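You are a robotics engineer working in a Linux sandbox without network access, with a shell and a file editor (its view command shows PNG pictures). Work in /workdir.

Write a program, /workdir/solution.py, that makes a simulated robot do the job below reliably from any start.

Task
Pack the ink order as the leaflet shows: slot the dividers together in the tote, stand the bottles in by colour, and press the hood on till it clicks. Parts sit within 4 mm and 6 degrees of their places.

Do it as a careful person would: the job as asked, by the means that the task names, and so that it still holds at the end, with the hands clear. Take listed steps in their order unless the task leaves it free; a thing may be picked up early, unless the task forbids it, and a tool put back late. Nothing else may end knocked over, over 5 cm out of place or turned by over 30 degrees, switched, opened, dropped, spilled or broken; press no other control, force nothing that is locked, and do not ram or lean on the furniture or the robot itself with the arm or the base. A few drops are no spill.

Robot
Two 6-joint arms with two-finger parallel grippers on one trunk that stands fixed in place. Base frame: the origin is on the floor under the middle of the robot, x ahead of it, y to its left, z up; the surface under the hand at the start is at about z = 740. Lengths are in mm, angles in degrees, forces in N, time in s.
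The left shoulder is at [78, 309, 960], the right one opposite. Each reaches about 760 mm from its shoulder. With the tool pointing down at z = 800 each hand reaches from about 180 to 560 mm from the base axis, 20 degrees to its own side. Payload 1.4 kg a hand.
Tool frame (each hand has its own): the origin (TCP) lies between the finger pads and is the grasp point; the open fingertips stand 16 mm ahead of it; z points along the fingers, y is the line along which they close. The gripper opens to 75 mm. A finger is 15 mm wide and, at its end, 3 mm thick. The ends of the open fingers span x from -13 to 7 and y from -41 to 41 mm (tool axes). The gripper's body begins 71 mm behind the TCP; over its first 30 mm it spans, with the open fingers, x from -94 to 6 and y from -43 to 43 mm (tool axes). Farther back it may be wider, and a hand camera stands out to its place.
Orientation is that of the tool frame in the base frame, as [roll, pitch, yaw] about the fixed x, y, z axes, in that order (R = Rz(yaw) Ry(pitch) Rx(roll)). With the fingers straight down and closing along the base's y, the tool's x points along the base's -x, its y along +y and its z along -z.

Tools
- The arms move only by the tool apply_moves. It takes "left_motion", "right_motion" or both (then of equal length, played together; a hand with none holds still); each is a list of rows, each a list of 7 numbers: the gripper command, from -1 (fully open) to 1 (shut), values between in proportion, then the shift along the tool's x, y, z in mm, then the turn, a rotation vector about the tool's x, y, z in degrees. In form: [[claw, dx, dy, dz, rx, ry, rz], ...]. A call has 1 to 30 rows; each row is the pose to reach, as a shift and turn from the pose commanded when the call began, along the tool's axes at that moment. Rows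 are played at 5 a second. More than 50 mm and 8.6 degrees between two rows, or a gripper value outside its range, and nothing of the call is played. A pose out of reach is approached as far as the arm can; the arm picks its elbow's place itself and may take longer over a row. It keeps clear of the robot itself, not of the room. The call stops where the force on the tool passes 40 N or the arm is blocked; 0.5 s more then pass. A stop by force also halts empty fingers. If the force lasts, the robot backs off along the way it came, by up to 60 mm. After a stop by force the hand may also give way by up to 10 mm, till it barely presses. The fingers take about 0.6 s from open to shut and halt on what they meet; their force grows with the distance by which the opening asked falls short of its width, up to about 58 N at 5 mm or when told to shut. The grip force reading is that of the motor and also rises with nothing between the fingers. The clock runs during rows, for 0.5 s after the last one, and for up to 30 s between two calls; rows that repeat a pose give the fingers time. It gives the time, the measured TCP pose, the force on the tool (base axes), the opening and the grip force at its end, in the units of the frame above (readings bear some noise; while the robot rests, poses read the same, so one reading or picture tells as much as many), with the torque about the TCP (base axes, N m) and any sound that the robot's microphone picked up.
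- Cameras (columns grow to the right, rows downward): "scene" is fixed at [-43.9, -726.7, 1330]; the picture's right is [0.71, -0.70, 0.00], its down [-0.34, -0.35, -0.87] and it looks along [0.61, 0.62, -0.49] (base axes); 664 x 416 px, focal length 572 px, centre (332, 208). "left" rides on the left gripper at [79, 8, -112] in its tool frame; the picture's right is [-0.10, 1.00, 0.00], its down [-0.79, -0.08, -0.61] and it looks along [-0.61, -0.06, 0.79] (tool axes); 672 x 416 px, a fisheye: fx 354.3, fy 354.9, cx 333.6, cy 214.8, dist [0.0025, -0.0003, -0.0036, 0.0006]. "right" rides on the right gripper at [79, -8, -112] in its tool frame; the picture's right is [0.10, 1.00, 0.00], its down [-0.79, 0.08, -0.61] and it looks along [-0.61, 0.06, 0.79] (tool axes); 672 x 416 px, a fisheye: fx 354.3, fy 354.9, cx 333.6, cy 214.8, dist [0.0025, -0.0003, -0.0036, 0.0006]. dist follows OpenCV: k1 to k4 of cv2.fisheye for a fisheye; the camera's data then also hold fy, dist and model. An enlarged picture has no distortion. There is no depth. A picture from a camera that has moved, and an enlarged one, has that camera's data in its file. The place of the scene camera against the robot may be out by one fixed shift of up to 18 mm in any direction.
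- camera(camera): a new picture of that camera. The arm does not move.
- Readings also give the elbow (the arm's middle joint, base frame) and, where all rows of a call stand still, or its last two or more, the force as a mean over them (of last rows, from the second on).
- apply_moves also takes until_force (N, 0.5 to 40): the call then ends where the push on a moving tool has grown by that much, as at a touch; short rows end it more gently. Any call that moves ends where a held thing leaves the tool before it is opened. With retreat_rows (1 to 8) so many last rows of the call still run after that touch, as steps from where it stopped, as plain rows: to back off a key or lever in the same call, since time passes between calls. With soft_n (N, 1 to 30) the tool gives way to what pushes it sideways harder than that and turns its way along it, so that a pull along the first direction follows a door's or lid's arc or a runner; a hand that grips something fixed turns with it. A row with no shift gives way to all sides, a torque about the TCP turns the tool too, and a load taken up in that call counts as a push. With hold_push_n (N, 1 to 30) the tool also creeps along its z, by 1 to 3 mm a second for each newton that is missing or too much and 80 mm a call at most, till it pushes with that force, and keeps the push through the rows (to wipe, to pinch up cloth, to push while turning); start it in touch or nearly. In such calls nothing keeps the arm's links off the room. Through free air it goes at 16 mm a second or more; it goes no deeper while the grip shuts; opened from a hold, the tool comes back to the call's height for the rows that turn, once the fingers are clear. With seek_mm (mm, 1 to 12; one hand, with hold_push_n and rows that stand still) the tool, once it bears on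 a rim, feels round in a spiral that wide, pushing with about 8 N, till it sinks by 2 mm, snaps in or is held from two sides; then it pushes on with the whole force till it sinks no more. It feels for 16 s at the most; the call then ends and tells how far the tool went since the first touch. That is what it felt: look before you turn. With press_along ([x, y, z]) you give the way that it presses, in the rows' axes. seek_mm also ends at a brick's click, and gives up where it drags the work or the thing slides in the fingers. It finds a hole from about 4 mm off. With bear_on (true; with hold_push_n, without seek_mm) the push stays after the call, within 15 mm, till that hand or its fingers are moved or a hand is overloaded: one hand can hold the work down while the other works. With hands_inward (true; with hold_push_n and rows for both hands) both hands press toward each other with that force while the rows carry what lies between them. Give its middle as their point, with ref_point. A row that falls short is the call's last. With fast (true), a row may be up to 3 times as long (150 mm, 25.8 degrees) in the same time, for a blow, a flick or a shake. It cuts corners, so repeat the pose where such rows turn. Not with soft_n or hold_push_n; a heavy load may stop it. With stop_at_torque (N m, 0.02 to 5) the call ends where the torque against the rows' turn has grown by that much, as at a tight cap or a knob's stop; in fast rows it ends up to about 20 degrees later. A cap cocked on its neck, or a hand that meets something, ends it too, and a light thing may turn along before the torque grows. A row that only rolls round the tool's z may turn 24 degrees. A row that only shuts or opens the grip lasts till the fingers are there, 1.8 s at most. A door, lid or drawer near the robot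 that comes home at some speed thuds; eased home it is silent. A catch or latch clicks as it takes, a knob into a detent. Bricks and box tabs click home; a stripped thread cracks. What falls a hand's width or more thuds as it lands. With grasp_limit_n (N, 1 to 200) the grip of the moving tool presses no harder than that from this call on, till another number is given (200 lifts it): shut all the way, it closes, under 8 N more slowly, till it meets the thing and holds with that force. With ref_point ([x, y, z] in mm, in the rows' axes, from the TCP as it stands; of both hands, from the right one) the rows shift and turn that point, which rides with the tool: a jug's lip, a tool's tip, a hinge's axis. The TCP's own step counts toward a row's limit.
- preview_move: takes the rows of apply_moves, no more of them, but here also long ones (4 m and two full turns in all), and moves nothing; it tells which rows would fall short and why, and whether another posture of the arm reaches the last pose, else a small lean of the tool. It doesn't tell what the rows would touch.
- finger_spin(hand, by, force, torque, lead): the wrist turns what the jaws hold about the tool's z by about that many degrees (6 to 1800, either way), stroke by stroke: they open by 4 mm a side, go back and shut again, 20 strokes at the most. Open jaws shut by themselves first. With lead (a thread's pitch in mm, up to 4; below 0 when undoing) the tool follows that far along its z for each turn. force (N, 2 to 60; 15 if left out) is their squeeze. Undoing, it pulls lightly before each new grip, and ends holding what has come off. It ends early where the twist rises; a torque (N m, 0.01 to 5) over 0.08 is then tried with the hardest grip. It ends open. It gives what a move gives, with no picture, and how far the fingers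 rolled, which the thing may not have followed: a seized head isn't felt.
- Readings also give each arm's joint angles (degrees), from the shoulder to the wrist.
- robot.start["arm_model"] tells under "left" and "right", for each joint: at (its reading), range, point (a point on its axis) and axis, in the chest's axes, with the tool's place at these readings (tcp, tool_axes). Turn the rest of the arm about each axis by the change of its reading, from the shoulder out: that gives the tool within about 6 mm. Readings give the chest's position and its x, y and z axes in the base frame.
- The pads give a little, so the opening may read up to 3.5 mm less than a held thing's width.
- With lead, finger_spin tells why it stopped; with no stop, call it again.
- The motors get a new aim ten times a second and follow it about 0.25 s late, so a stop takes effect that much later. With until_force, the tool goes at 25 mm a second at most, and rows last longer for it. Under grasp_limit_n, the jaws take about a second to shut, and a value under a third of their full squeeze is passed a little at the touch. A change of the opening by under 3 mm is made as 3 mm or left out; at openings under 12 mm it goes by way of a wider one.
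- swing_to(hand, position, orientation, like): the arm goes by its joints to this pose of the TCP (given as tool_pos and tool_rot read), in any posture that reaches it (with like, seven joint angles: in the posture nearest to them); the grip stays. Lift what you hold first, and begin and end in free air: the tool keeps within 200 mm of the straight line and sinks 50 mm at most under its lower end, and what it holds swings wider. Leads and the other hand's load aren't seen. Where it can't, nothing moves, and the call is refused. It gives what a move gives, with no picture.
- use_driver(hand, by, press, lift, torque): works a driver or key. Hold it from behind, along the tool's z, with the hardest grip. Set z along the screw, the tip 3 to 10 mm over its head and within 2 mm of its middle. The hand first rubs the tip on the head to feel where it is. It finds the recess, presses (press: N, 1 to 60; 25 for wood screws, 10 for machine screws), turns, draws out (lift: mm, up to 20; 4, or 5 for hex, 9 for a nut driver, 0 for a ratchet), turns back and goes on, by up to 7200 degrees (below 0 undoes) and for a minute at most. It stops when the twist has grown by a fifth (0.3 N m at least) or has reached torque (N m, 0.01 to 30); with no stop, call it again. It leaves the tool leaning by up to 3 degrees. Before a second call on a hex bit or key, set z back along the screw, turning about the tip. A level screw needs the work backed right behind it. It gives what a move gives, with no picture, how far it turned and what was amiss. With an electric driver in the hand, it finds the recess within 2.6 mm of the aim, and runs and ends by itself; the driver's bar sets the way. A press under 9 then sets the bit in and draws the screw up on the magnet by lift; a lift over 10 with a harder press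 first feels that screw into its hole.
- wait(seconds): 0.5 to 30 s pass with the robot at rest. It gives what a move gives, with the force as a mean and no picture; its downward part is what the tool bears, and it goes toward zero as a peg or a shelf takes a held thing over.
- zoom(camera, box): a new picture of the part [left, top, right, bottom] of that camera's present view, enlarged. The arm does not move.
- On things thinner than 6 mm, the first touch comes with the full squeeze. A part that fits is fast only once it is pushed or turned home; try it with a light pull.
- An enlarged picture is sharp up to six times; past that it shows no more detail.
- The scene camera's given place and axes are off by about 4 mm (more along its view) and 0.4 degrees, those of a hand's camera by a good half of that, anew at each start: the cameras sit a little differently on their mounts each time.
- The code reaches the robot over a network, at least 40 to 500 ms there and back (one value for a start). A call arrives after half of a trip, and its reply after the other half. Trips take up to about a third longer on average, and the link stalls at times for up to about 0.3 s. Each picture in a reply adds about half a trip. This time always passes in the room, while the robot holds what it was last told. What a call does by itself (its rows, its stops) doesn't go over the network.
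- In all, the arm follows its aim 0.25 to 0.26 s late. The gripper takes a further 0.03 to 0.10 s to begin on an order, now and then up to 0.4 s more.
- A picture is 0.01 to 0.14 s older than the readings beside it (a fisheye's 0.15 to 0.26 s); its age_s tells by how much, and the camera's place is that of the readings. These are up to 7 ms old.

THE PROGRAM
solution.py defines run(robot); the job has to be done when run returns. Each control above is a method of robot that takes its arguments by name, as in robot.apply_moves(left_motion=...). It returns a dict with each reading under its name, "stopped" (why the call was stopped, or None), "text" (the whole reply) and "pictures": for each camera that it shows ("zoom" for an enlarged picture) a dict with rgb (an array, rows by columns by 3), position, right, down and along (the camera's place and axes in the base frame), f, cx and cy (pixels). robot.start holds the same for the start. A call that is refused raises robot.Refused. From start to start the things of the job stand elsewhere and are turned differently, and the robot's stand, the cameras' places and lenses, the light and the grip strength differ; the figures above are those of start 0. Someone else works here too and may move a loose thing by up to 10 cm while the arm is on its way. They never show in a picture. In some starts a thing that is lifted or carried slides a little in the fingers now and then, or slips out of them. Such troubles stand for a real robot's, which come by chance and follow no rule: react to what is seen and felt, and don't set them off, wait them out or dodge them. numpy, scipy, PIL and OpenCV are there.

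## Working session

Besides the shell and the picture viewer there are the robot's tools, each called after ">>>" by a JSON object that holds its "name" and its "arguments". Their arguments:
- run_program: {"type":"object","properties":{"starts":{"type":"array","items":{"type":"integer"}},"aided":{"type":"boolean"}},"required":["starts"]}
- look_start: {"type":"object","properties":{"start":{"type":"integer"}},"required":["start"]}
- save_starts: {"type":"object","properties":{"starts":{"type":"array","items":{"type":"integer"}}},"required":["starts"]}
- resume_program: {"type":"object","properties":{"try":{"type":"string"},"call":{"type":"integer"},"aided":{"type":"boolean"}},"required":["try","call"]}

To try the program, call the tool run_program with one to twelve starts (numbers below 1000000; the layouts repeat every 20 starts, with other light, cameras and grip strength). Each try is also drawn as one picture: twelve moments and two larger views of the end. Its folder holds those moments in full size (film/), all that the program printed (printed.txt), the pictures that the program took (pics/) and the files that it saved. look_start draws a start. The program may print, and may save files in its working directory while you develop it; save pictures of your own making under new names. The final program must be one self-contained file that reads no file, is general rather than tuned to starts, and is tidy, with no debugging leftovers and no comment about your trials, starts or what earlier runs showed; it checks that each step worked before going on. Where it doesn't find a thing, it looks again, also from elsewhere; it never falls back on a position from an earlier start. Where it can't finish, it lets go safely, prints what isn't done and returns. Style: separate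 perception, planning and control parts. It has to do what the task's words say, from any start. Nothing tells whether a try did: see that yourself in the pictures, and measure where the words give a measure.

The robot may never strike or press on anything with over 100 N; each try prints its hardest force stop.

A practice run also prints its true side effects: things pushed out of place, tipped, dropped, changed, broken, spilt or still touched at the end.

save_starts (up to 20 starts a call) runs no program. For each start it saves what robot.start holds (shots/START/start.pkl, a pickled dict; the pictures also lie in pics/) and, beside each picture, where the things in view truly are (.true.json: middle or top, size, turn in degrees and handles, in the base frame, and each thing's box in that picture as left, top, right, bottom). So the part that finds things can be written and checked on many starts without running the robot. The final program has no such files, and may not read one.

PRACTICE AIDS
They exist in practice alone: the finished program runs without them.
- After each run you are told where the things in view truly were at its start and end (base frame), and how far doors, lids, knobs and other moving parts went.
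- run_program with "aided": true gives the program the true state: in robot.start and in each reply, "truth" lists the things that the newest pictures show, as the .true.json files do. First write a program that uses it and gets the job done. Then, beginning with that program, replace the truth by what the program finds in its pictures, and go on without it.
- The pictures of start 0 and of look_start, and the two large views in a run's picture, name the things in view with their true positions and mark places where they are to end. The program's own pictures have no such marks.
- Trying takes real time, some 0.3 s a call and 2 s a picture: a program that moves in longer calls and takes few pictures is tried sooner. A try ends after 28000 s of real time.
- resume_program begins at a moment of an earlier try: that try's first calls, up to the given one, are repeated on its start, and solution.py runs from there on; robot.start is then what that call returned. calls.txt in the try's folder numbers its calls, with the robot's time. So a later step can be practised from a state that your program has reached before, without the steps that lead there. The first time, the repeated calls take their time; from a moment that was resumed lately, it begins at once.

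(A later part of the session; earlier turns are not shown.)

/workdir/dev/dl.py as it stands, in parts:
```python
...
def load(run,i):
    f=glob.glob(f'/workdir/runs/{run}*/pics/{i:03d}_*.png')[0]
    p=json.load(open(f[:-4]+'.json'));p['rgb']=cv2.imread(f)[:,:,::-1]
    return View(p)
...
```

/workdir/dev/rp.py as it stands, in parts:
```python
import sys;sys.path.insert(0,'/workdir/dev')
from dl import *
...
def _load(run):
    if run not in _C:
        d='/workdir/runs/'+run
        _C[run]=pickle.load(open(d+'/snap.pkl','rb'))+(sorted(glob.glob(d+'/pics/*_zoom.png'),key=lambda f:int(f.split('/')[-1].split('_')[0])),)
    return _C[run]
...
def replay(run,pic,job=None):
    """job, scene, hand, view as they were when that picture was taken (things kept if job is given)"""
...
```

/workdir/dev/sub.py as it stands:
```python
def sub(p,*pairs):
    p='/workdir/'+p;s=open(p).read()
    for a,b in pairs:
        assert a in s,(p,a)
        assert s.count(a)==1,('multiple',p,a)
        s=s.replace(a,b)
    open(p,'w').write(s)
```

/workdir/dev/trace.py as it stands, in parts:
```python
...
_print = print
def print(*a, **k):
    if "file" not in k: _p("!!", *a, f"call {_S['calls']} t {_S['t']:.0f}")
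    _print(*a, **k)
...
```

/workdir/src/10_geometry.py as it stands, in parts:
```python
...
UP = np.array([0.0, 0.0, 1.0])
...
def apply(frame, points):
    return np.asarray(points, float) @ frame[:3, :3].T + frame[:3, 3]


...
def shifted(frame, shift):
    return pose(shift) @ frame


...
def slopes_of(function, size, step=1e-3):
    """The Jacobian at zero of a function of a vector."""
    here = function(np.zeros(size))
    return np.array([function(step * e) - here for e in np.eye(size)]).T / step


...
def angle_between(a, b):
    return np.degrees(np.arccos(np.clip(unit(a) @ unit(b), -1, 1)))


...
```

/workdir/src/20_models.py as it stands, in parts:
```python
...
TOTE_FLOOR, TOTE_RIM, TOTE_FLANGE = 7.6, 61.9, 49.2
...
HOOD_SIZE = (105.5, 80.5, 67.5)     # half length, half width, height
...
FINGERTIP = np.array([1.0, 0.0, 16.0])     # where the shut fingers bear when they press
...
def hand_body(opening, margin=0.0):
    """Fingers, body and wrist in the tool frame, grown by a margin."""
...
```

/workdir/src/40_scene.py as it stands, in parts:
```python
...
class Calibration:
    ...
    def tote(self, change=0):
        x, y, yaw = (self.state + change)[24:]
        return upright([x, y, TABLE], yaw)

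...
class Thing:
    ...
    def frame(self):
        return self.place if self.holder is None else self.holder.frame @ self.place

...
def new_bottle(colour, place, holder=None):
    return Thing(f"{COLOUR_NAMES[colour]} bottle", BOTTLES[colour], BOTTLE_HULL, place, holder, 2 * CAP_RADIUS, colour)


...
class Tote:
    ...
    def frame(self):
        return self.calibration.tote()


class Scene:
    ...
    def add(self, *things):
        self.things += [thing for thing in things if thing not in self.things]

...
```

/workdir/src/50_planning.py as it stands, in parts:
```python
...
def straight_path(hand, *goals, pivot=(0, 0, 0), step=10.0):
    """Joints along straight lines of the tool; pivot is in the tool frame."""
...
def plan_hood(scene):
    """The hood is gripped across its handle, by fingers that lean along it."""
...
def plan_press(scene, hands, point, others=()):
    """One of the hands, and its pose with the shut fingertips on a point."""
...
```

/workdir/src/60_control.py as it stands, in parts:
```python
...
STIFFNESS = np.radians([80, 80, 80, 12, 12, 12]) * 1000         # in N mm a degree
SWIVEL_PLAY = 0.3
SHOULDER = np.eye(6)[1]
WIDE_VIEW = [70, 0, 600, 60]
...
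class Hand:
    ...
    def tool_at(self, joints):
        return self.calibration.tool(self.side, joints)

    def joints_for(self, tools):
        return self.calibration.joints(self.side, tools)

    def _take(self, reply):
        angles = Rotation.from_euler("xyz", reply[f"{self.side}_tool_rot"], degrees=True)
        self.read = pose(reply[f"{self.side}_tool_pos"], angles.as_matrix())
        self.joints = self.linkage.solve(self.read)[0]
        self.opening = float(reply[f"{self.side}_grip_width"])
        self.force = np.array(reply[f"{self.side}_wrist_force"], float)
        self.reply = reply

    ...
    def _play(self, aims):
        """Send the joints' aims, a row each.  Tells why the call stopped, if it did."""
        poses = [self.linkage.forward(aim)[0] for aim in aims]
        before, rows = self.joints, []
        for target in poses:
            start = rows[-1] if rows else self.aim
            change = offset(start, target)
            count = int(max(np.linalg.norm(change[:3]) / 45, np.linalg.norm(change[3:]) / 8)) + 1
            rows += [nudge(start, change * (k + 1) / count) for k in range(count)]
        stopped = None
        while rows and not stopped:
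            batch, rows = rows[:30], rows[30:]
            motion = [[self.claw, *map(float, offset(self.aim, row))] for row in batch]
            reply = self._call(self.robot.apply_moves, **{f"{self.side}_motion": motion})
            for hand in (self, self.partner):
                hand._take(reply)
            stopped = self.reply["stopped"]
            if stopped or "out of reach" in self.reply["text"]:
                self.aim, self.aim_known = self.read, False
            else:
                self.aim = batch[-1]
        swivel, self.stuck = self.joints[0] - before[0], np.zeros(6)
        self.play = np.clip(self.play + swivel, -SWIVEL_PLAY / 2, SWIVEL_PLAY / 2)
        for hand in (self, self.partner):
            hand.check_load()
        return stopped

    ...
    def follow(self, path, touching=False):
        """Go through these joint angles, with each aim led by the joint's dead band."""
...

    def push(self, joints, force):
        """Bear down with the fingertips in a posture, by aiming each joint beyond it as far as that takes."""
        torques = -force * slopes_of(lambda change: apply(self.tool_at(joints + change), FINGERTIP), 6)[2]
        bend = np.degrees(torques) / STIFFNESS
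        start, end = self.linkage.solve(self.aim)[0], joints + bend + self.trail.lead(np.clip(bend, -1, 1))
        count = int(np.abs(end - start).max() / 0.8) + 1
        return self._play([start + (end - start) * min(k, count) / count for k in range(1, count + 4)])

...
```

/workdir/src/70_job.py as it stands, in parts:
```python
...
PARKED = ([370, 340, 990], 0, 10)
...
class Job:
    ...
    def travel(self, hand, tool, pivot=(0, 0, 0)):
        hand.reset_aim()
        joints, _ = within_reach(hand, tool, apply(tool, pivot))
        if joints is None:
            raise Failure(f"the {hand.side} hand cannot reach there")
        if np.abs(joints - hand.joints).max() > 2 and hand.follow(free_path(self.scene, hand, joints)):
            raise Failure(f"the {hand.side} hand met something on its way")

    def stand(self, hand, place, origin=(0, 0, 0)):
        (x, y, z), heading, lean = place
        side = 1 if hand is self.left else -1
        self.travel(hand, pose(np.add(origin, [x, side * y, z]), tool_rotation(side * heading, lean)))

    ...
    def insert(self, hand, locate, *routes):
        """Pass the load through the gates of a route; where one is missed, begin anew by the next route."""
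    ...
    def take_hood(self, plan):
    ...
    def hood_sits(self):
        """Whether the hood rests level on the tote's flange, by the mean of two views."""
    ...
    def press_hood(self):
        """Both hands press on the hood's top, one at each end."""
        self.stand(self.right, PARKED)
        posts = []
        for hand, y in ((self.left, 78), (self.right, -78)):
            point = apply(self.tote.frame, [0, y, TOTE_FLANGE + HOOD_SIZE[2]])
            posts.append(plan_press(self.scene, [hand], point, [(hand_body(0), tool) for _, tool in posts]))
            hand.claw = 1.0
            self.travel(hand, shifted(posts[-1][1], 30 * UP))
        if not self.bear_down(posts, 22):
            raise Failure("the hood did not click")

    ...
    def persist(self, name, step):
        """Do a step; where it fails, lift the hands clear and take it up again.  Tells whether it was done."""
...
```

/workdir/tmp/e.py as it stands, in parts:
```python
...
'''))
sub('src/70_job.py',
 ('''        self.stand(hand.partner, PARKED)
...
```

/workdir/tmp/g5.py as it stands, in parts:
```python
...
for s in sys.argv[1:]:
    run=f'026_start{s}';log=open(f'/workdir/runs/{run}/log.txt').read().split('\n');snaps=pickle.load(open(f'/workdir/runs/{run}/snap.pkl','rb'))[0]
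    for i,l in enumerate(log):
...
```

```bash
cd /workdir; cat src/40_scene.py
```

```text
# =============================================================================
# Perception, part 2: where the hands and the things truly are.
# =============================================================================

PLAY = np.array([1.5, 1.5, 1.0, 0.5, 0.5, 0.5])     # how far a fit of the tote's contents may mislead
IN_FINGERS = [0.3, 1.5, 2.0, 1.0, 1.5, 0.1]         # how far a bottle may shift and turn about the grip
IN_CELL = [2.5, 2.5, 0.1, 0.1, 0.1, 0.1]            # and in its cell
OFF_CENTRE = 2.7                                    # how far from its cell's middle it may be left


class Failure(Exception):
    """A step that could not be done."""


class Calibration:
    """A Kalman filter over the errors of both arms' readings, with the tote as its landmark.

    An arm has an offset in each joint and one of the tool; the tote has x, y and yaw.
    """

    def __init__(self, linkages):
        self.linkages = linkages
        self.slices = {"left": slice(0, 12), "right": slice(12, 24)}
        self.state = np.r_[np.zeros(24), 540.0, -30.0, 0.0]
        self.doubt = np.diag(np.r_[np.tile([1, 3, 4, 4, 2, 3.5, 3, 3, 3, 0.5, 0.5, 0.5], 2), 45, 60, 6] ** 2)
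        self.last = {side: linkage.at for side, linkage in linkages.items()}
        for side, y in (("left", 150), ("right", -150)):
            joints = linkages[side].solve(pose([480, y, 850], tool_rotation(0, 20)))[0]
            slopes = slopes_of(lambda change: self.tool(side, joints, change)[:3, 3], 27)
            self._update(slopes, np.zeros(3), np.eye(3) * 6.0 ** 2)

    def tool(self, side, joints, change=0):
        errors = (self.state + change)[self.slices[side]]
        return nudge(self.linkages[side].forward(joints + errors[:6])[0], errors[6:])

    def tote(self, change=0):
        x, y, yaw = (self.state + change)[24:]
        return upright([x, y, TABLE], yaw)

    def joints(self, side, tools):
        """The readings at which the tool truly has these poses, and the room left to the limits."""
        linkage, errors = self.linkages[side], self.state[self.slices[side]]
        joints, slack = linkage.solve(np.asarray(tools) @ inverse(nudge(np.eye(4), errors[6:])))
        return joints - errors[:6], np.minimum(slack, linkage.room(joints - errors[:6]))

    def drift(self, side, joints):
        """The errors change a little with the posture, and the joints have some play."""
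        moved = np.abs(joints - self.last[side])
        play = np.minimum(moved, [0.2, 0.1, 0.1, 0.1, 0.1, 0.1]) + 0.012 * moved + 0.02
        shift = 0.3 + 0.02 * np.linalg.norm(moved)
        index = np.arange(27)[self.slices[side]]
        self.doubt[index, index] += np.r_[play, [shift] * 3, [shift / 6] * 3] ** 2
        self.last[side] = joints

    def expect(self, side, joints, mount, place=np.eye(4), on_tote=True):
        """The pose in the camera's frame of a place on the tote or in the room, and its slopes by the state."""
        def seen(change=0):
            where = self.tote(change) @ place if on_tote else place
            return inverse(self.tool(side, joints, change) @ mount) @ where

        self.drift(side, joints)
        expected = seen()
        return expected, slopes_of(lambda change: offset(expected, seen(change)), 27)

    def learn(self, side, joints, mount, fit):
        """Take in a fit of the tote."""
        noise = fit.doubt + np.diag([0.15, 0.15, 0.15, 0.05, 0.05, 0.05]) ** 2
        before, doubt = self.state.copy(), self.doubt.copy()
        for _ in range(3):
            self.doubt = doubt.copy()
            expected, slopes = self.expect(side, joints, mount)
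            surprise = offset(expected, fit.frame) + slopes @ (self.state - before)
            self.state = before.copy()
            self._update(slopes, surprise, noise)

    def _update(self, slopes, surprise, noise):
        gain = self.doubt @ slopes.T @ np.linalg.inv(slopes @ self.doubt @ slopes.T + noise)
        self.state = self.state + gain @ surprise
        self.doubt = self.doubt - gain @ slopes @ self.doubt
        self.doubt = (self.doubt + self.doubt.T) / 2


@dataclass(eq=False)
class Thing:
    name: str
    body: Body                  # its shape in pictures
    hull: Body                  # its shape as an obstacle
    place: np.ndarray           # its pose in its holder's frame
    holder: object = None       # a hand, the tote, the rack, or None for the table
    width: float = 0.0          # where it is gripped
    colour: int = OTHER
    sightings: int = 0          # how often a look over the table has found it
    corrections: int = 0        # how often it has been taken up again to centre it

    @property
    def frame(self):
        return self.place if self.holder is None else self.holder.frame @ self.place

    @property
    def middle(self):
        return apply(self.frame, self.body.middle)

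    def move_to(self, frame, holder=None):
        self.holder = holder
        self.place = frame if holder is None else inverse(holder.frame) @ frame


def new_bottle(colour, place, holder=None):
    return Thing(f"{COLOUR_NAMES[colour]} bottle", BOTTLES[colour], BOTTLE_HULL, place, holder, 2 * CAP_RADIUS, colour)


def nearest_cell(place):
    return min(ALL_CELLS, key=lambda cell: np.linalg.norm(cell - place[:3, 3]))


def is_lying(frame):
    return frame[2, 2] < 0.7


def end_for_end(frame):
    """A lying bottle turned round about its label."""
    return frame @ pose([0, 0, 74], turn([180, 0, 0]))


class Tote:
    name, body, hull, holder, colour = "tote", TOTE, TOTE_HULL, None, OTHER

    def __init__(self, calibration):
        self.calibration = calibration

    @property
    def frame(self):
        return self.calibration.tote()


class Scene:
    """What is known of the things, and how pictures bring it up to date."""

    def __init__(self, calibration, hands):
        self.calibration, self.hands = calibration, hands
        self.tote = Tote(calibration)
        self.things = [self.tote]
        self.misses = []            # the tool's poses for the grasps that failed
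        self.rack = Thing("rack", RACK, RACK_HULL, np.eye(4))
        self.hood = Thing("hood", HOOD, HOOD, np.eye(4), width=2 * HANDLE_SIZE[1])
        self.dividers = [Thing("long divider" if length == LONG else "short divider", DIVIDERS[length],
                               DIVIDERS[length], place, self.rack, 3.0)
                         for length, place in zip(RACK_LENGTHS, RACK_PLACES)]

    def add(self, *things):
        self.things += [thing for thing in things if thing not in self.things]

    def forget(self, *things):
        self.things = [thing for thing in self.things if thing not in things]

    def bottles(self, colours=BOTTLES):
        return [thing for thing in self.things if thing.colour in colours]

    def bottle_in(self, cell):
        return next((bottle for bottle in self.bottles() if bottle.holder is self.tote
                     and np.linalg.norm(bottle.place[:2, 3] - cell[:2]) < PITCH / 2), None)

    def missing_colours(self):
        return [colour for colour, cells in CELLS.items() if len(self.bottles([colour])) < len(cells)]

    def all_found(self):
        """Whether there is a bottle for each cell, with those that lie seen more than once."""
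        return (all(len(self.bottles([colour])) == len(cells) for colour, cells in CELLS.items())
                and all(bottle.sightings > 1 for bottle in self.bottles() if is_lying(bottle.frame)))

    def is_packed(self, bottle):
        """Whether a bottle stands on the floor of a cell of its colour."""
        return bottle.holder is self.tote and bottle.place[2, 2] > np.cos(np.radians(5)) and any(
            np.abs(bottle.place[:3, 3] - cell).max() < 6 for cell in CELLS[bottle.colour])

    def is_off_centre(self, bottle):
        """Whether a packed bottle stands too far from the middle of its cell; each correction allows a little more."""
        return self.is_packed(bottle) and (np.linalg.norm((bottle.place[:3, 3] - nearest_cell(bottle.place))[:2])
                                           > OFF_CENTRE + 0.35 * bottle.corrections)

    def hiding(self, hand, *apart):
        """The bodies that may hide something from a hand's camera, in the camera's frame."""
        to_camera = inverse(hand.camera)
        placed = [(hand_body(other.opening, 3 if other is hand else 4), to_camera @ other.frame)
                  for other in self.hands.values()]
        return placed + [(thing.body, to_camera @ thing.frame) for thing in self.things if thing not in apart]

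    @staticmethod
    def with_parts(thing, parts):
        return Group([(thing.body, np.eye(4))] + [(part.body, part.place) for part in parts])

    def spread(self, hand, frame, own, on_tote):
        """The doubt about a thing's pose in a hand's picture: its own, and that about the hand."""
        place = inverse(self.tote.frame) @ frame if on_tote else frame
        slopes = self.calibration.expect(hand.side, hand.joints, hand.mount, place, on_tote)[1]
        return np.diag(np.square(own)) + slopes @ self.calibration.doubt @ slopes.T

    @staticmethod
    def fix_on_fingers(hand, view):
        """Correct the camera's place on a hand by where its picture shows the open fingers."""
        stated, body = inverse(hand.stated_mount), fingertips_body()
        fits = [fit_body(view, body, stated, np.diag([2, 2, 1.2, 0.1, 0.1, 0.1]) ** 2, reach=4.0, spacing=2.0,
                         start=nudge(stated, [x, y, 0, 0, 0, 0]))
                for x, y in itertools.product((-2.5, 0, 2.5), (-3, 0, 3))]
        hand.mount = inverse(max(fits, key=lambda fit: fit.support).frame)

    def fix_on_tote(self, hand, view, least=0.3, loose=None):
        """Correct a hand's readings by where its picture shows the tote.  Tells whether it does.

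        What stands in the tote helps to find it, but has some play, so its own edges have the last word.
        """
        parts = [thing for thing in self.things if thing.holder is self.tote and thing not in (self.hood, loose)]
        others = self.hiding(hand, self.tote, *parts)
        whole = Group([(TOTE, np.eye(4)), (NEST, np.eye(4)), *((part.body, part.place) for part in parts)])
        rough = find_body(view, whole, inverse(hand.camera) @ self.tote.frame,
                          self.spread(hand, self.tote.frame, [2, 2, 2, 0.6, 0.6, 0.6], True), others, max(least, 0.4))
        if rough.support < least or rough.points < 50:
            return False
        others += [(body, rough.frame @ place) for body, place in whole.parts[1:]]
        fit = fit_body(view, TOTE, rough.frame, rough.doubt + np.diag(PLAY) ** 2, others, 4.0)
        self.calibration.learn(hand.side, hand.joints, hand.mount, fit)
        return True

    def measure(self, hand, view, thing, own, least=0.4, guesses=None, tries=4, body=None):
        """Update a thing's pose from a hand's picture; own is the doubt about each guess at it.

        Tells how well the picture supports it, or 0 where that is too little.
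        """
        parts = [divider for divider in self.dividers if divider.holder is thing]
        body = body or self.with_parts(thing, parts)
        others, marker = self.hiding(hand, thing, *parts), HANDLE if thing is self.hood else None
        fit = max((find_body(view, body, inverse(hand.camera) @ guess,
                             self.spread(hand, guess, own, thing.holder is self.tote), others,
                             tries=tries, marker=marker) for guess in guesses or [thing.frame]),
                  key=lambda found: found.worth)
        if fit.support < least or fit.points < 15:
            return 0.0
        thing.move_to(hand.camera @ fit.frame, thing.holder)
        return fit.support

    def measure_held(self, hand, view):
        """A held bottle may slide and swing in the fingers; its distance, which shows poorly, stays as gripped."""
        bottle, spread = hand.load, spread_about(inverse(hand.gripped)[:3, 3], IN_FINGERS)
        guesses = [inverse(hand.mount) @ hand.gripped @ pose(-slide * UP) for slide in (0, 5, 10)]
        fit = max((find_body(view, bottle.body, guess, spread, self.hiding(hand, bottle), tries=1)
                   for guess in guesses), key=lambda found: found.worth)
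        if fit.support >= 0.25 and fit.points >= 15:
            bottle.place = hand.mount @ fit.frame
        if fit.support >= 0.5 and fit.points >= 15:
            hand.gripped = hand.gripped @ pose(offset(hand.gripped, bottle.place)[2] * UP)

    def measure_packed(self, hand, view, bottle):
        """Update where in its cell a bottle stands, from a picture in which the tote has been found."""
        centred = upright(nearest_cell(bottle.place), yaw_of(bottle.place))
        return self.measure(hand, view, bottle, IN_CELL, 0.2, [self.tote.frame @ centred], tries=1)

    def find_rack(self, hand, view):
        """The rack with the dividers that are in it, to the left of the tote."""
        beside = self.tote.frame @ pose([-10, 250, 0])
        for shift, own in (((0, 0), (35, 20)), ((-60, 40), (40, 40)), ((40, 60), (40, 40))):
            if self.measure(hand, view, self.rack, [*own, 1, 0.3, 0.3, 8], 0.48, [shifted(beside, [*shift, 0])]):
                self.add(self.rack, *(divider for divider in self.dividers if divider.holder is self.rack))
                return True
        return False

    def find_hood(self, hand, view):
        """The hood on the table, by its yellow handle."""
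        count, _, stats, middles = cv2.connectedComponentsWithStats(
            (likeness(view.rgb, YELLOW) > 0.5).astype(np.uint8))
        for blob in sorted(range(1, count), key=lambda index: -stats[index, cv2.CC_STAT_AREA])[:3]:
            spot = on_level(hand.camera, view.rays(middles[blob]), TABLE + HANDLE_CENTRE[2])
            if stats[blob, cv2.CC_STAT_AREA] < 150 or not 200 < spot[0] < 850:
                continue
            guesses = [upright([*spot[:2], TABLE], yaw) for yaw in range(-90, 90, 30)]
            if self.measure(hand, view, self.hood, [6, 6, 1, 0.3, 0.3, 10], 0.42, guesses, tries=2):
                self.add(self.hood)
                return True
        return False

    def find_bottles(self, hand, view, toppled=False):
        """Bring the bottles on the table up to date: add the new ones and forget those that are gone."""
        unseen = [bottle for bottle in self.bottles() if bottle.holder is None]
        taken = [(thing.hull, thing.frame) for thing in self.things if thing not in unseen]
        for colour, guess in bottle_guesses(view, hand.camera, toppled):
            middle = apply(guess, BOTTLE_HULL.middle)
            core = apply(guess, [(0, 0, z) for z in (20, 45, 70)])
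            marks, share = (BOTTLE_FLANKS, 0.65) if is_lying(guess) else (BOTTLE_TOP, 0.6)
            if (any(body.clearance(apply(inverse(frame), core)).min() < 14 for body, frame in taken)
                    or self.in_view(hand, view, apply(guess, marks), *unseen)[1].mean() < share):
                continue
            known = [old for old in unseen if np.linalg.norm(middle - old.middle) < 38]
            bottle = next((old for old in known if old.colour == colour), None) or new_bottle(colour, guess)
            own, guesses = (([1, 8, 6, 8, 0.3, 0.1], [guess, end_for_end(guess)]) if is_lying(guess)
                            else ([6, 6, 1, 0.3, 0.3, 0.1], [guess]))
            if self.measure(hand, view, bottle, own, 0.5, guesses, tries=0):
                bottle.sightings += 1
                taken.append((bottle.hull, bottle.frame))
                unseen = [old for old in unseen if old not in known]
                self.forget(*known)
                self.add(bottle)
        self.forget(*[bottle for bottle in unseen if self.colour_share(hand, view, bottle) < 0.35])

    def find_packed(self, hand, view):
        """Bring the bottles in the tote up to date; one that is missing may have fallen into a free cell."""
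        def merit(bottle):
            return self.measure_packed(hand, view, bottle) + np.nan_to_num(self.colour_share(hand, view, bottle)) / 2

        for bottle in filter(None, map(self.bottle_in, ALL_CELLS)):
            if self.colour_share(hand, view, bottle) < 0.3:
                self.forget(bottle)
            else:
                self.measure_packed(hand, view, bottle)
        for colour in self.missing_colours():
            guesses = [new_bottle(colour, pose(cell), self.tote) for cell in ALL_CELLS if not self.bottle_in(cell)]
            merits = [merit(guess) for guess in guesses]
            if max(merits, default=0) > (0.82 if colour == BLACK else 0.5):     # an empty cell is dark, too
                self.add(guesses[np.argmax(merits)])

    def in_view(self, hand, view, points, *apart):
        """The points' pixels, and which of the points the picture shows."""
        seen = apply(inverse(hand.camera), points)
        pixels = view.project(seen)
        free = trace(self.hiding(hand, *apart), unit(seen))[0] > np.linalg.norm(seen, axis=1)
        return pixels, free & view.contains(pixels, 5) & (seen[:, 2] > 0)

    def colour_share(self, hand, view, bottle):
        """How much of a bottle's top has its colour in a picture; not a number if that is hidden."""
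        pixels, shown = self.in_view(hand, view, apply(bottle.frame, BOTTLE_TOP), bottle)
        return view.likeness_at(pixels[None, shown], bottle.colour, 1.5).mean() if shown.mean() > 0.45 else np.nan


def bottle_guesses(view, camera, toppled):
    """The poses on the table where the colours are those of a bottle, as (colour, pose), standing ones first."""
    across = np.arange(-540, 540, 4) + np.copysign(140, camera[1, 3])
    grid = np.stack(np.meshgrid(np.arange(200, 800, 4), across, TABLE), -1)[:, :, 0]
    facing = np.arctan2(camera[1, 3] - grid[..., 1], camera[0, 3] - grid[..., 0])

    def ring(radius, height, angles):
        return [np.stack([radius * np.cos(a), radius * np.sin(a), height + 0 * a], -1)
                for a in facing + np.radians(angles)[:, None, None]]

    patterns = [(np.eye(4), [*BOTTLE_TOP, *ring(BOTTLE_RADIUS, 55, [-45, 0, 45])],
                 ring(BOTTLE_RADIUS, 44, [-45, 0, 45]) + ring(CAP_RADIUS + 4, BOTTLE_HEIGHT, [130, 180, 230]))]
    for heading in range(0, 360, 15) if toppled else ():
        frame = lying([0, 0, BOTTLE_RADIUS], heading)
        coloured = [(5, s * y, z) for y, z in ((12, 8), (14, 62), (8, 78), (7, 96)) for s in (-1, 1)]
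        plain = [(20, 0, 37), (0, 0, 122), *[(0, s * y, z) for y, z in ((34, 60), (23, 98)) for s in (-1, 1)]]
        patterns.append((frame, apply(frame, coloured), apply(frame, plain)))
    scores = {colour: [] for colour in BOTTLES}
    for _, *parts in patterns:
        parts = [[view.project(apply(inverse(camera), grid + point)) for point in part] for part in parts]
        for colour in BOTTLES:
            inside, beside = (np.mean([view.likeness_at(pixels, colour, 1.0) for pixels in part], 0) for part in parts)
            scores[colour].append(cv2.GaussianBlur(inside - 0.45 * beside, (0, 0), 0.7) * (inside > 0.6))
    for kind in (slice(0, 1), slice(1, None))[:1 + toppled]:
        found = []
        for colour, maps in scores.items():
            score, which = np.max(maps[kind], 0), np.argmax(maps[kind], 0)
            peaks = (score > 0) & (score == cv2.dilate(score, np.ones((7, 7))))
            found += [(merit, colour, shifted(patterns[kind][index][0], spot))
                      for merit, index, spot in zip(score[peaks], which[peaks], grid[peaks])]
        yield from (item[1:] for item in sorted(found, key=lambda item: -item[0])[:60])


def on_level(camera, rays, height):
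    """Where rays from a camera meet a level plane."""
    rays = rays @ camera[:3, :3].T
    return camera[:3, 3] + rays * (height - camera[2, 3]) / np.minimum(rays[..., 2:], -1e-3)
```

```bash
cd /workdir; cat dev/hood2.py dev/inject.py; cat > tmp/bend.py <<'E'
import sys;sys.path.insert(0,'/workdir/dev')
from rp import *
for run,pic in (('034_start159',306),('034_start153',None),('034_start154',None),('034_start140',None)):
    if pic is None: pic=max(__import__('rp')._load(run)[0])
    job,sc,hand,view=replay(run,pic)
    print(run, sc.tote.frame[:3,3].round())
    for x in (0,-20,-35,-50):
        posts=[];out=[]
        for hand,y in ((job.left,78),(job.right,-78)):
            point=apply(job.tote.frame,[x,y,TOTE_FLANGE+HOOD_SIZE[2]])
            posts.append(plan_press(sc,[hand],point,[(hand_body(0),tool) for _,tool in posts]))
            tool=posts[-1][1];j=hand.joints_for(tool)[0]
            tq=-slopes_of(lambda c: apply(hand.tool_at(j+c),FINGERTIP),6)[2]
            b=np.degrees(tq)/STIFFNESS
            out.append(f"lean{angle_between(tool[:3,2],-UP):.0f} per N {b.round(2)} sum {b[1:4].sum():.2f} maxF {15.2/b[1:4].sum():.1f}")
        print(x,*out,sep=' | ')
E
export OMP_NUM_THREADS=1; python tmp/bend.py
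```

```text
# ---- dev: try ways of putting the hood on ----
_VAR = {"old": [(4.5, -7, 1), (-4.5, -7.5, 1), (-4, -9, 0.35), (-2, -13, 0)],
        "deep": [(4.5, -12, 1), (-3.5, -13, 1), (-3, -13.5, 0.35), (-1.5, -14, 0)],
        "soft": [(4.5, -11, 1), (-2, -12, 1), (-2, -12, 0.35), (-1, -14, 0)]}
def _gates(seat, corner, stations):
    outward = np.array([*corner, 0])
    key = outward * [TOTE_OUTSIDE[1], TOTE_OUTSIDE[0], 0]
    def tipped(outside, level, share):
        shift = outside * outward + (level + TOTE_RIM - TOTE_FLANGE) * UP
        return seat @ pose(key + shift, turn(share * np.cross(UP, outward * [4.7, 6.7, 0]))) @ pose(-key)
    return [Gate(key, tipped(4.5, 0, 1), [2.5, 2.5, 3, 1.5, 1.5, 1.2]),
            Gate(-key, tipped(0, 0, 0), way=[tipped(*station) for station in stations], passed=-6.0)]
def _run(robot):
    job = Job(robot); sc = job.scene; hood = sc.hood; res = []
    job.persist("survey", job.survey)
    todo = [(rank, name) for rank in (0, 1, 2, 0) for name in _VAR]
    def go():
        if hood.holder not in job.hands: job.fetch_hood()
        plan = job.plan; hand, watcher = plan.hand, plan.hand.partner; seat = inverse(job.tote.frame) @ plan.goal
        def room(corner):
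            g = _gates(seat, corner, _VAR["deep"]); frames = np.array([g[0].goal, *g[1].way])
            return hand.joints_for(job.tote.frame @ frames @ inverse(hood.place))[1].min()
        corners = sorted(itertools.product((-1, 1), repeat=2), key=room)[::-1]; rooms = [round(room(c)) for c in corners]
        job.hover(hand, _gates(seat, corners[0], _VAR["old"])[0], 65)
        for place in HOOD_WATCH:
            job.stand_by_tote(watcher, place); job.watch(watcher, hood)
        locate = partial(job.watch, watcher, hood)
        while todo:
            rank, name = todo.pop(0); gates = _gates(seat, corners[rank], _VAR[name]); _p("== try", name, corners[rank], rooms[rank])
            job.hover(hand, gates[0], 3 * HOVER); locate()
            ok = job.enter(hand, locate, gates[0]) and job.feel_through(hand, locate, gates[1])
            res.append(f"{name[0]}{'+' if ok else '-'}" + (f"{corners[rank]}r{rooms[rank]}" if name == "soft" else ""))
            job.rise(hand, 30)
        _print(hand.side, round(angle_between(plan.grip[:3, 2], -UP)), *res)
    job.persist("hood", go)

# ---- dev: let loads fall during the first lift or the next carry ----
_INJ = dict(rng=None, left=4, when=None, hood=1)
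@_wrap(Job, "grasp")
def _(old, self, plan):
    r = old(self, plan)
    rng = _INJ["rng"] = _INJ["rng"] or np.random.default_rng(int(abs(plan.hand.robot.start["left_tool_pos"][0] * 977 + plan.hand.robot.start["right_wrist_force"][0] * 1e4)) % 100000)
    _INJ["when"] = None
    if plan.thing.colour in BOTTLES and _INJ["left"] and rng.random() < 0.28 and plan.hand.frame[2, 3] < 2000:
        in_tote = np.all(np.abs((inverse(self.tote.frame) @ plan.thing.frame)[:2, 3]) < 110)
        _INJ["when"] = None if in_tote else 0 if rng.random() < 0.88 else 1
    if plan.thing is self.scene.hood and _INJ["hood"] and rng.random() < 0.5:
        _INJ["when"], _INJ["hood"] = int(rng.random() < 0.3), 0; _INJ["left"] += 1
    return r
@_wrap(Hand, "_call")
def _(old, self, control, **k):
    key = f"{self.side}_motion"
    if key in k and self.load is not None and _INJ["when"] is not None:
        if _INJ["when"] == 0:
            rows = [list(r) for r in k[key]]; n = len(rows)
            i = int(_INJ["rng"].integers(1, max(2, min(n - 2, 12))))
            for r in rows[i:i + 3]: r[0] = 1 - 2 * (self.load.width + 12) / FULL_OPENING
            _INJ["when"] = None; _INJ["left"] -= 1
            _p("!! inject", self.load.name, "row", i, "of", n)
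            old(self, control, **{key: rows})
            return old(self, control, **{key: [[1, 0, 0, 0, 0, 0, 0]] * 4})
        _INJ["when"] -= 1
    return old(self, control, **k)
034_start159 [592. -62. 740.]
0 | lean40 per N [-0.    0.42  0.27  0.6  -0.02 -0.  ] sum 1.28 maxF 11.8 | lean30 per N [-0.    0.38  0.24  0.41 -0.   -0.  ] sum 1.03 maxF 14.7
-20 | lean35 per N [-0.    0.41  0.26  0.5   0.   -0.  ] sum 1.16 maxF 13.1 | lean25 per N [-0.    0.37  0.23  0.31  0.01 -0.  ] sum 0.90 maxF 16.8
-35 | lean33 per N [-0.    0.4   0.25  0.45 -0.   -0.  ] sum 1.09 maxF 13.9 | lean23 per N [-0.    0.36  0.22  0.26  0.01 -0.  ] sum 0.83 maxF 18.3
-50 | lean30 per N [-0.    0.39  0.24  0.4  -0.   -0.  ] sum 1.03 maxF 14.8 | lean20 per N [-0.    0.35  0.21  0.2   0.01 -0.  ] sum 0.76 maxF 20.0
034_start153 [ 530. -111.  740.]
0 | lean33 per N [-0.    0.4   0.25  0.48 -0.    0.  ] sum 1.13 maxF 13.5 | lean15 per N [-0.    0.33  0.19  0.09  0.   -0.  ] sum 0.62 maxF 24.6
-20 | lean30 per N [0.   0.39 0.24 0.43 0.01 0.  ] sum 1.06 maxF 14.4 | lean10 per N [-0.    0.32  0.18 -0.02  0.01 -0.  ] sum 0.48 maxF 31.7
-35 | lean28 per N [-0.    0.38  0.24  0.37  0.01  0.  ] sum 0.99 maxF 15.4 | lean10 per N [-0.    0.31  0.18 -0.02  0.01 -0.  ] sum 0.47 maxF 32.5
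-50 | lean25 per N [-0.    0.37  0.23  0.32  0.    0.  ] sum 0.92 maxF 16.5 | lean10 per N [-0.    0.3   0.18 -0.02  0.   -0.  ] sum 0.46 maxF 33.3
034_start154 [532.  51. 740.]
0 | lean18 per N [-0.    0.34  0.21  0.18  0.    0.  ] sum 0.73 maxF 20.9 | lean28 per N [-0.    0.38  0.24  0.37  0.01 -0.  ] sum 0.99 maxF 15.4
-20 | lean13 per N [-0.    0.33  0.19  0.07 -0.01  0.  ] sum 0.59 maxF 25.9 | lean23 per N [-0.    0.36  0.22  0.27  0.01 -0.  ] sum 0.85 maxF 17.8
-35 | lean10 per N [-0.    0.32  0.18  0.01 -0.01  0.  ] sum 0.51 maxF 29.5 | lean20 per N [-0.    0.36  0.21  0.21  0.02 -0.  ] sum 0.78 maxF 19.4
-50 | lean10 per N [-0.    0.31  0.18  0.01 -0.01  0.  ] sum 0.50 maxF 30.1 | lean18 per N [-0.    0.35  0.2   0.16 -0.01 -0.  ] sum 0.71 maxF 21.5
034_start140 [530. -21. 740.]
0 | lean23 per N [-0.    0.37  0.22  0.27 -0.01  0.  ] sum 0.86 maxF 17.8 | lean20 per N [-0.    0.35  0.21  0.2   0.01 -0.  ] sum 0.76 maxF 19.9
-20 | lean20 per N [-0.    0.35  0.21  0.22 -0.01  0.  ] sum 0.78 maxF 19.5 | lean15 per N [-0.    0.34  0.19  0.09  0.01 -0.  ] sum 0.62 maxF 24.3
-35 | lean18 per N [-0.    0.34  0.2   0.16 -0.01  0.  ] sum 0.71 maxF 21.4 | lean13 per N [-0.    0.33  0.19  0.04  0.01 -0.  ] sum 0.55 maxF 27.5
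-50 | lean15 per N [-0.    0.33  0.2   0.11 -0.    0.  ] sum 0.64 maxF 23.8 | lean10 per N [-0.    0.32  0.18 -0.02  0.01 -0.  ] sum 0.48 maxF 31.7
```

```bash
cd /workdir; grep -h -i "reach" runs/0[23]*/log.txt | sed 's/.*w[0-9.]* //' | sed 's/[0-9]\+/N/g' | sort | uniq -c | sort -rn | head; grep -B3 -A8 "force on the tool passed" runs/0[23]*/log.txt | cut -c1-260 | head -30
```

```text
     65 N: the arm would meet the robot's body; short by N.N mm and N.N degrees)
      1 N: the arm would meet the robot's body; short by N.N mm and N.N degrees) heard: thud
      1 N: the arm can't take that pose from this posture; short by N.N mm and N.N degrees)
runs/024_start26/log.txt-    look right pic155 f301
runs/024_start26/log.txt-      fit bottle s0.63 n130 d[-0.5 0.7 0.9 -0.4 -0.4 0.1] 0.0s
runs/024_start26/log.txt-  steer True left[1.6 0.2 -0.9 0.4 0.1 0.3]
runs/024_start26/log.txt:    play right c358 t792 n2 dq[-0.05 -0.28 -0.44 -0.08 0.08 0.01] lag[-0.31 0.90 0.98 -0.49 -0.34 -0.35] b101 z91.3 F[-1 0 -1] w24.3 stopped in row 1 (right hand): the force on the tool passed its limit at 40 N (the readings are from a
runs/024_start26/log.txt-    play right c359 t796 n13 dq[-0.03 -8.26 -16.23 25.69 -0.02 -0.02] lag[-0.18 -1.12 -1.54 0.36 -0.16 -0.08] b85 z201.7 F[0 0 -2] w24.6 
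runs/024_start26/log.txt-== take_bottle done: blue bottle in tote frame [-130.0 -182.7 105.5 -0.1 1.2 9.6] base [408.3 -238.2 845.5]
runs/024_start26/log.txt-== set_down call 359 t 796
runs/024_start26/log.txt-    play right c361 t799 n10 dq[-11.81 -7.59 27.32 -20.67 -0.58 -1.61] lag[-0.40 -0.97 0.17 -0.49 -0.47 -0.40] b112 z124.7 F[-1 0 -1] w24.6 
runs/024_start26/log.txt-    look right pic156 f301
runs/024_start26/log.txt-      fit tote s0.70 n961 d[-7.7 -7.2 -6.8 -0.9 0.1 0.3] 0.6s
runs/024_start26/log.txt-      fit bottle s0.63 n120 d[0.5 -1.1 0.1 -0.3 0.0 -0.1] 0.0s
runs/024_start26/log.txt-    play right c363 t804 n15 dq[-0.90 3.29 5.32 -8.52 0.21 -1.20] lag[-0.07 1.17 0.36 -1.22 0.17 -0.28] b117 z93.8 F[0 0 5] w24.6 
```

```bash
cd /workdir; grep -c "meet the robot" runs/0[23]*/log.txt | grep -v ":0" | tr '\n' ' '; echo; grep -h -B2 -A6 "meet the robot" runs/03[234]*/log.txt | cut -c1-330 | head -60
```

```text
runs/028_start85/log.txt:24 runs/030_start110/log.txt:36 runs/032_start129/log.txt:1 runs/033_start134/log.txt:1 runs/033_start137/log.txt:4 
      fit rack s0.66 n159 d[1.4 -0.4 0.2 -0.3 -0.5 -0.0] 0.1s
  steer True left[-0.8 1.2 0.9 0.9 0.5 0.1]
    play right c279 t563 n6 dq[-1.27 1.41 7.08 -9.66 0.82 -0.95] lag[-0.44 0.93 1.08 -1.71 0.75 -0.74] b113 z28.4 F[-0 1 1] w37.0  right hand out of reach, approached as far as the arm can: row 5 (row 5: the arm would meet the robot's body; short by 4.0 mm and 0.0 degrees)
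    look right pic127 f301
      fit rack s0.63 n156 d[2.2 0.5 -0.7 0.1 -1.2 -0.1] 0.1s
    play right c281 t564 n3 dq[-0.29 1.29 -0.13 -0.56 0.10 0.06] lag[-0.62 0.33 -0.19 -0.23 -0.08 0.02] b113 z23.6 F[-3 2 5] w36.8 
   step want[-0.71 1.05 -0.00 -0.48 -0.00 -0.00] got[-0.29 1.29 -0.13 -0.56 0.10 0.06]
    look right pic128 f301
      fit rack s0.59 n149 d[2.1 0.2 0.1 0.5 -1.2 -0.1] 0.1s
--
    look right pic128 f301
      fit rack s0.75 n152 d[1.0 47.8 1.1 -3.7 -0.8 4.2] 0.2s
    play right c292 t589 n13 dq[-1.48 -2.61 5.41 -1.38 0.21 -0.65] lag[-1.89 -2.91 4.26 0.07 -0.27 -0.91] b155 z69.5 F[0 1 -1] w38.0  right hand out of reach, approached as far as the arm can: row 8 (row 8: the arm would meet the robot's body; short by 6.0 mm and 0.0 degrees) heard: thud
   step want[-3.26 -4.86 9.37 -1.11 -0.00 -1.36] got[-1.48 -2.61 5.41 -1.38 0.21 -0.65]
    look right pic129 f301
      fit rack s0.16 n98 d[15.1 27.1 39.5 1.0 -2.8 2.9] 0.5s
!! Setback with the black bottles: the black bottle is not where it was. call 293 t 589
    play right c294 t592 n10 dq[-0.57 -28.80 -10.74 38.73 -0.24 -0.62] lag[0.71 0.70 -0.79 0.31 0.20 0.81] b145 z155.2 F[0 1 -0] w38.0 
== let_go call 294 t 592
--
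      fit rack s0.62 n139 d[-1.6 1.5 -0.4 0.6 0.5 0.1] 0.1s
  steer True left[-1.3 -0.3 0.2 -0.4 -0.1 -0.2]
    play left c427 t791 n6 dq[0.18 2.56 0.84 -3.14 -0.17 0.17] lag[0.40 3.19 -1.56 -2.31 -0.53 0.92] b52 z43.8 F[-1 2 -0] w38.1  left hand out of reach, approached as far as the arm can: row 4 (row 4: the arm would meet the robot's body; short by 8.0 mm and 0.0 degrees)
    look left pic192 f301
      fit rack s0.53 n120 d[0.6 0.6 0.2 0.6 0.0 0.1] 0.1s
    play left c429 t792 n5 dq[0.02 0.01 -0.02 -0.00 0.00 0.02] lag[-0.06 2.93 -0.25 -2.89 -1.00 -0.10] b52 z43.8 F[-1 2 1] w38.1  left hand out of reach, approached as far as the arm can: row 1 (row 1: the arm would meet the robot's body; short by 11.0 mm and 1.0 degrees)
   step want[-0.00 1.94 -0.00 -2.90 -0.55 -0.00] got[0.02 0.01 -0.02 -0.00 0.00 0.02]
    look left pic193 f301
      fit rack s0.54 n120 d[-0.0 1.0 0.0 0.7 0.1 0.1] 0.1s
    play left c431 t793 n5 dq[0.00 0.01 -0.05 0.03 0.00 0.01] lag[-0.05 2.93 -0.22 -2.89 -0.96 -0.09] b51 z43.9 F[-1 2 -0] w38.1  left hand out of reach, approached as far as the arm can: row 1 (row 1: the arm would meet the robot's body; short by 10.0 mm and 1.0 degrees)
   step want[-0.00 1.95 -0.00 -2.86 -0.50 -0.00] got[0.00 0.01 -0.05 0.03 0.00 0.01]
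    look left pic194 f301
      fit rack s0.54 n120 d[-0.3 1.1 -0.0 0.6 0.2 0.1] 0.1s
    play left c433 t794 n5 dq[0.01 -0.09 0.19 -0.22 -0.03 0.07] lag[-0.05 3.04 -0.46 -2.65 -0.92 -0.16] b52 z43.9 F[-1 2 0] w38.1  left hand out of reach, approached as far as the arm can: row 1 (row 1: the arm would meet the robot's body; short by 10.0 mm and 1.0 degrees)
   step want[-0.00 1.95 -0.00 -2.87 -0.49 -0.00] got[0.01 -0.09 0.19 -0.22 -0.03 0.07]
    look left pic195 f301
      fit rack s0.53 n121 d[-0.1 0.9 0.0 0.6 0.1 0.1] 0.1s
  steer False left[8.5 2.8 13.7 -0.6 0.2 -0.0]
    play left c435 t796 n2 dq[0.06 0.26 -0.53 -0.22 0.06 0.55] lag[-0.06 -0.26 0.53 0.22 -0.06 -0.55] b51 z44.0 F[-1 2 1] w23.0 
== take_bottle done: blue bottle in tote frame [-221.2 -167.0 22.7 118.9 -6.4 -117.6] base [313.7 -177.6 762.7]
```

```bash
cd /workdir; cat > tmp/ed.py <<'E'
import sys;sys.path.insert(0,'dev')
from sub import sub
sub('src/60_control.py',
("""SWIVEL_PLAY = 0.3
""","""MOST_BEND = 16.0        # of the three parallel joints together; with much more the arm counts as blocked
SWIVEL_PLAY = 0.3
"""),
("""            stopped = self.reply["stopped"]
            if stopped or "out of reach" in self.reply["text"]:
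                self.aim, self.aim_known = self.read, False
            else:
                self.aim = batch[-1]
""","""            stopped, self.aim = reply["stopped"], batch[-1]
            for hand in (self, self.partner) if stopped else [self] if "out of reach" in reply["text"] else ():
                hand.aim, hand.aim_known = hand.read, False
"""),
('''    def push(self, joints, force):
        """Bear down with the fingertips in a posture, by aiming each joint beyond it as far as that takes."""
        torques = -force * slopes_of(lambda change: apply(self.tool_at(joints + change), FINGERTIP), 6)[2]
        bend = np.degrees(torques) / STIFFNESS
''','''    def give(self, joints):
        """How far the joints give for each newton with which the fingertips bear down in a posture."""
        levers = -slopes_of(lambda change: apply(self.tool_at(joints + change), FINGERTIP), 6)[2]
        return np.degrees(levers) / STIFFNESS

    def strength(self, joints):
        """The most force with which they can."""
        return MOST_BEND / abs(self.give(joints)[1:4].sum())

    def push(self, joints, force):
        """Bear down with the fingertips in a posture, by aiming each joint beyond it as far as that takes."""
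        bend = min(force, self.strength(joints)) * self.give(joints)
'''))
sub('src/50_planning.py',
('''@dataclass
class Gate:
''','''def plan_hood_press(scene, force):
    """A hand on each end of the hood: on its middle line, or as much nearer as it takes to bring a force to bear."""
    for x in (0, -18, -35, -50):
        posts = []
        for side, y in (("left", 78), ("right", -78)):
            point = apply(scene.tote.frame, [x, y, TOTE_FLANGE + HOOD_SIZE[2]])
            posts.append(plan_press(scene, [scene.hands[side]], point, [(hand_body(0), tool) for _, tool in posts]))
        if sum(hand.strength(hand.joints_for(tool)[0]) for hand, tool in posts) > force:
            break
    return posts


@dataclass
class Gate:
'''))
sub('src/70_job.py',
('''        """Both hands press on the hood's top, one at each end."""
        self.stand(self.right, PARKED)
        posts = []
        for hand, y in ((self.left, 78), (self.right, -78)):
            point = apply(self.tote.frame, [0, y, TOTE_FLANGE + HOOD_SIZE[2]])
            posts.append(plan_press(self.scene, [hand], point, [(hand_body(0), tool) for _, tool in posts]))
            hand.claw = 1.0
            self.travel(hand, shifted(posts[-1][1], 30 * UP))
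''','''        """Both hands press on the hood's top, with more in reserve after each setback."""
        self.stand(self.right, PARKED)
        posts = plan_hood_press(self.scene, 32 + 4 * self.setbacks)
        for hand, tool in posts:
            hand.claw = 1.0
            self.travel(hand, shifted(tool, 30 * UP))
'''))
E
python tmp/ed.py; cat > tmp/mkres.py <<'E'
# builds dev/res.py: restores the state of a try at a picture and closes the tote
import sys,pickle,base64,zlib;sys.path.insert(0,'/workdir/dev')
import numpy as np
run,pic=sys.argv[1],int(sys.argv[2])
snaps,start,pics=pickle.load(open(f'/workdir/runs/{run}/snap.pkl','rb'))
def plain(x):
    if isinstance(x,np.ndarray): return ('A',x.tolist())
    if isinstance(x,dict): return {k:plain(v) for k,v in x.items()}
    if isinstance(x,(list,tuple)): return [plain(v) for v in x]
    if isinstance(x,np.generic): return x.item()
    return x
for p in pics.values(): p['shape']=p.pop('rgb').shape
start.pop('truth',None)
blob=repr(plain((snaps[pic][1],start,pics)))
open('/workdir/dev/res.py','w').write('''

_BLOB = %s
def _un(x):
    if isinstance(x, tuple): return np.array(x[1])
    if isinstance(x, dict): return {k: _un(v) for k, v in x.items()}
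    if isinstance(x, list): return [_un(v) for v in x]
    return x
def _run(robot):
    s, start, pics = _un(_BLOB); now = robot.start
    for p in pics.values(): p["rgb"] = np.zeros(p.pop("shape"), np.uint8)
    class R:
        Refused = robot.Refused
        def __getattr__(self, k): return getattr(robot, k)
    r = R(); r.start = {**start, "pictures": pics}
    job = Job(r); sc = job.scene; c = sc.calibration
    c.state, c.doubt, c.last = s["state"], s["doubt"], s["last"]
    for k, h in s["hands"].items():
        vars(sc.hands[k]).update(h); sc.hands[k]._take(now); sc.hands[k].aim = sc.hands[k].read; sc.hands[k].aim_known = False
    for name, colour, place, kind, di in s["things"]:
        t = sc.dividers[di] if di is not None else sc.rack if name == "rack" else sc.hood if name == "hood" else new_bottle(colour, place)
        t.place = place; t.holder = {None: None, "tote": sc.tote, "rack": sc.rack, **sc.hands}[kind]; sc.add(t)
    _print("closed", job.persist("the hood", job.close_tote))
    # light pull
    job.stand(job.right, PARKED); job.stand(job.left, PARKED)
    _print(job.hood_sits())
    plan = plan_hood(sc); hand = plan.hand; job.stand(hand.partner, PARKED)
    job.rise = lambda *a, **k: None
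    job.take_hood(plan); z = hand.frame[2, 3]
    for k in range(3):
        hand.follow(straight_path(hand, shifted(hand.frame, 25 * (k + 1) * UP)), touching=True)
        _print("pull", round(hand.frame[2, 3] - z, 1), hand.force, hand.opening)
''' % blob)
E
python tmp/mkres.py 034_start159 306; ./mk.sh dev/trace.py dev/res.py; sed -n 730,737p runs/034_start159/calls.txt
```

```text
2527 solution.py
730 1506.1 s apply_moves
731 1508.0 s apply_moves
732 1514.6 s apply_moves
733 1516.2 s apply_moves
734 1516.3 s zoom
735 1521.3 s apply_moves
736 1521.4 s zoom
737 1527.0 s apply_moves
```

>>> {"name": "resume_program", "arguments": {"try": "034_start159", "call": 735, "aided": true}}

```text
start 159: the program ran to its end; ended at 1615 s after 37 calls; force stops 0; side effects: ink hood is still touched; picture: runs/035_start159/film.png
truly, at the start (base frame, mm): short divider middle [531.0, 111.0, 782.0], turned 6.0 degrees; short divider middle [527.0, 149.0, 782.0], turned 6.0 degrees; short divider middle [523.0, 187.0, 782.0], turned 6.0 degrees; long divider middle [519.0, 225.0, 782.0], turned 6.0 degrees; long divider middle [516.0, 263.0, 782.0], turned 6.0 degrees; red ink bottle middle [554.0, -312.0, 791.0], turned -101.0 degrees; blue ink bottle middle [366.0, -166.0, 791.0], turned -57.0 degrees; blue ink bottle middle [466.0, -479.0, 791.0], turned -55.0 degrees; red ink bottle middle [641.0, -236.0, 791.0], turned -30.0 degrees; black ink bottle middle [389.0, -252.0, 791.0], turned -20.0 degrees; black ink bottle middle [457.0, -299.0, 791.0], turned -11.0 degrees; black ink bottle middle [463.0, -402.0, 791.0], turned 49.0 degrees; black ink bottle middle [714.0, -319.0, 791.0], turned 56.0 degrees; red ink bottle middle [567.0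, -481.0, 791.0], turned 91.0 degrees; blue ink bottle middle [715.0, -481.0, 791.0], turned 105.0 degrees; blue ink bottle middle [526.0, -244.0, 791.0], turned 167.0 degrees
truly, at the end (base frame, mm): short divider middle [584.0, -111.0, 784.0], turned 0.0 degrees; short divider middle [584.0, -11.0, 784.0], turned 0.0 degrees; short divider middle [584.0, -61.0, 784.0], turned 1.0 degrees; long divider middle [559.0, -61.0, 784.0], turned -90.0 degrees; long divider middle [608.0, -61.0, 784.0], turned -90.0 degrees; red ink bottle middle [633.0, -136.0, 799.0], turned -179.0 degrees; blue ink bottle middle [533.0, -37.0, 799.0], turned -48.0 degrees; blue ink bottle middle [633.0, -86.0, 799.0], turned -16.0 degrees; red ink bottle middle [534.0, 13.0, 799.0], turned 3.0 degrees; black ink bottle middle [583.0, 16.0, 799.0], turned -2.0 degrees; black ink bottle middle [584.0, -35.0, 799.0], turned 47.0 degrees; black ink bottle middle [582.0, -85.0, 799.0], turned 99.0 degrees; black ink bottle middle [585.0, -137.0, 799.0], turned -19.0 degrees; red ink bottle middle [535.0, -136.0, 799.0], turned 10.0 degrees; blue ink bottle middle [533.0, -88.0, 799.0], turned 134.0 degrees; blue ink bottle middle [634.0, -36.0, 799.0], turned 159.0 degrees
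closed True
True
pull 1.6 [ 2.6  1.4 -6.9] 15.6
pull 4.5 [ -0.2   2.8 -13.3] 15.6
pull 5.5 [ -2.    3.6 -17.6] 15.6
calls 39 t 1614.8 cpu 9
```

```bash
cd /workdir; grep -E "push|heard|==|!!|hood" runs/035_start159/log.txt | cut -c1-220
```

```text
  hood [-1.6 -0.8 0.1 -1.0 0.0 -0.5] in hand [-0.8 1.6 49.3 -0.7 0.8 -90.5]
  hood [1.5 -2.2 2.7 -0.2 -0.1 -0.4] in hand [-2.2 -1.5 51.9 -0.2 0.1 -90.4]
== press_hood call 9 t 1533
== bear_down 22 call 12 t 1549
  push 6 tip[-35.9 79.3 119.4] F[-3.1 0.8 7.7] dq[-0.0 -0.2 0.7 -0.3 0.1 -0.2]
  push 6 tip[-34.1 -77.2 122.1] F[-0.7 -0.1 7.8] dq[0.1 -0.5 1.2 -1.4 -0.0 -0.3]
  push 10 tip[-36.8 79.2 117.7] F[-0.5 0.0 12.0] dq[0.0 0.2 -0.3 0.7 0.0 -0.2]
  push 10 tip[-35.1 -77.9 120.5] F[-0.6 -0.1 10.5] dq[0.0 -0.3 0.9 -0.9 -0.1 -0.2]
    play left c19 t1566 n6 dq[-0.10 0.13 -0.03 0.20 -0.07 -0.01] lag[0.10 6.24 4.26 5.83 -0.14 0.06] b45 z130.5 F[-1 0 16] w0.0  heard: snap
  push 14 tip[-37.2 80.3 116.3] F[-1.1 0.3 15.8] dq[-0.1 0.2 -0.4 1.0 -0.0 -0.2]
  push 0 tip[-35.1 78.7 120.3] F[-2.1 0.8 0.6] dq[0.0 -0.3 -0.0 -0.5 -0.0 -0.0]
  push 0 tip[-33.6 -77.3 122.6] F[1.8 1.3 2.3] dq[0.0 -0.3 0.0 -0.3 -0.0 0.0]
  hood [-0.8 -0.9 -0.9 -1.0 0.1 -0.4] in hand [-0.9 0.8 48.3 -0.7 0.9 -90.3]
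  hood [2.7 -3.0 1.8 0.1 -0.0 -0.2] in hand [-3.0 -2.7 51.0 0.0 -0.1 -90.2]
 plan plan_hood hood right g0 lean75 cost79 from[589 -64] to[592 -62 789] tilt0
== take_hood hood call 29 t 1596
== take_hood done: hood in tote frame [1.7 -3.7 53.0 -0.1 -0.0 89.8] base [593.5 -65.4 793.0]
!! calls 39 t 1614.8 cpu 9 call 39 t 1615
```

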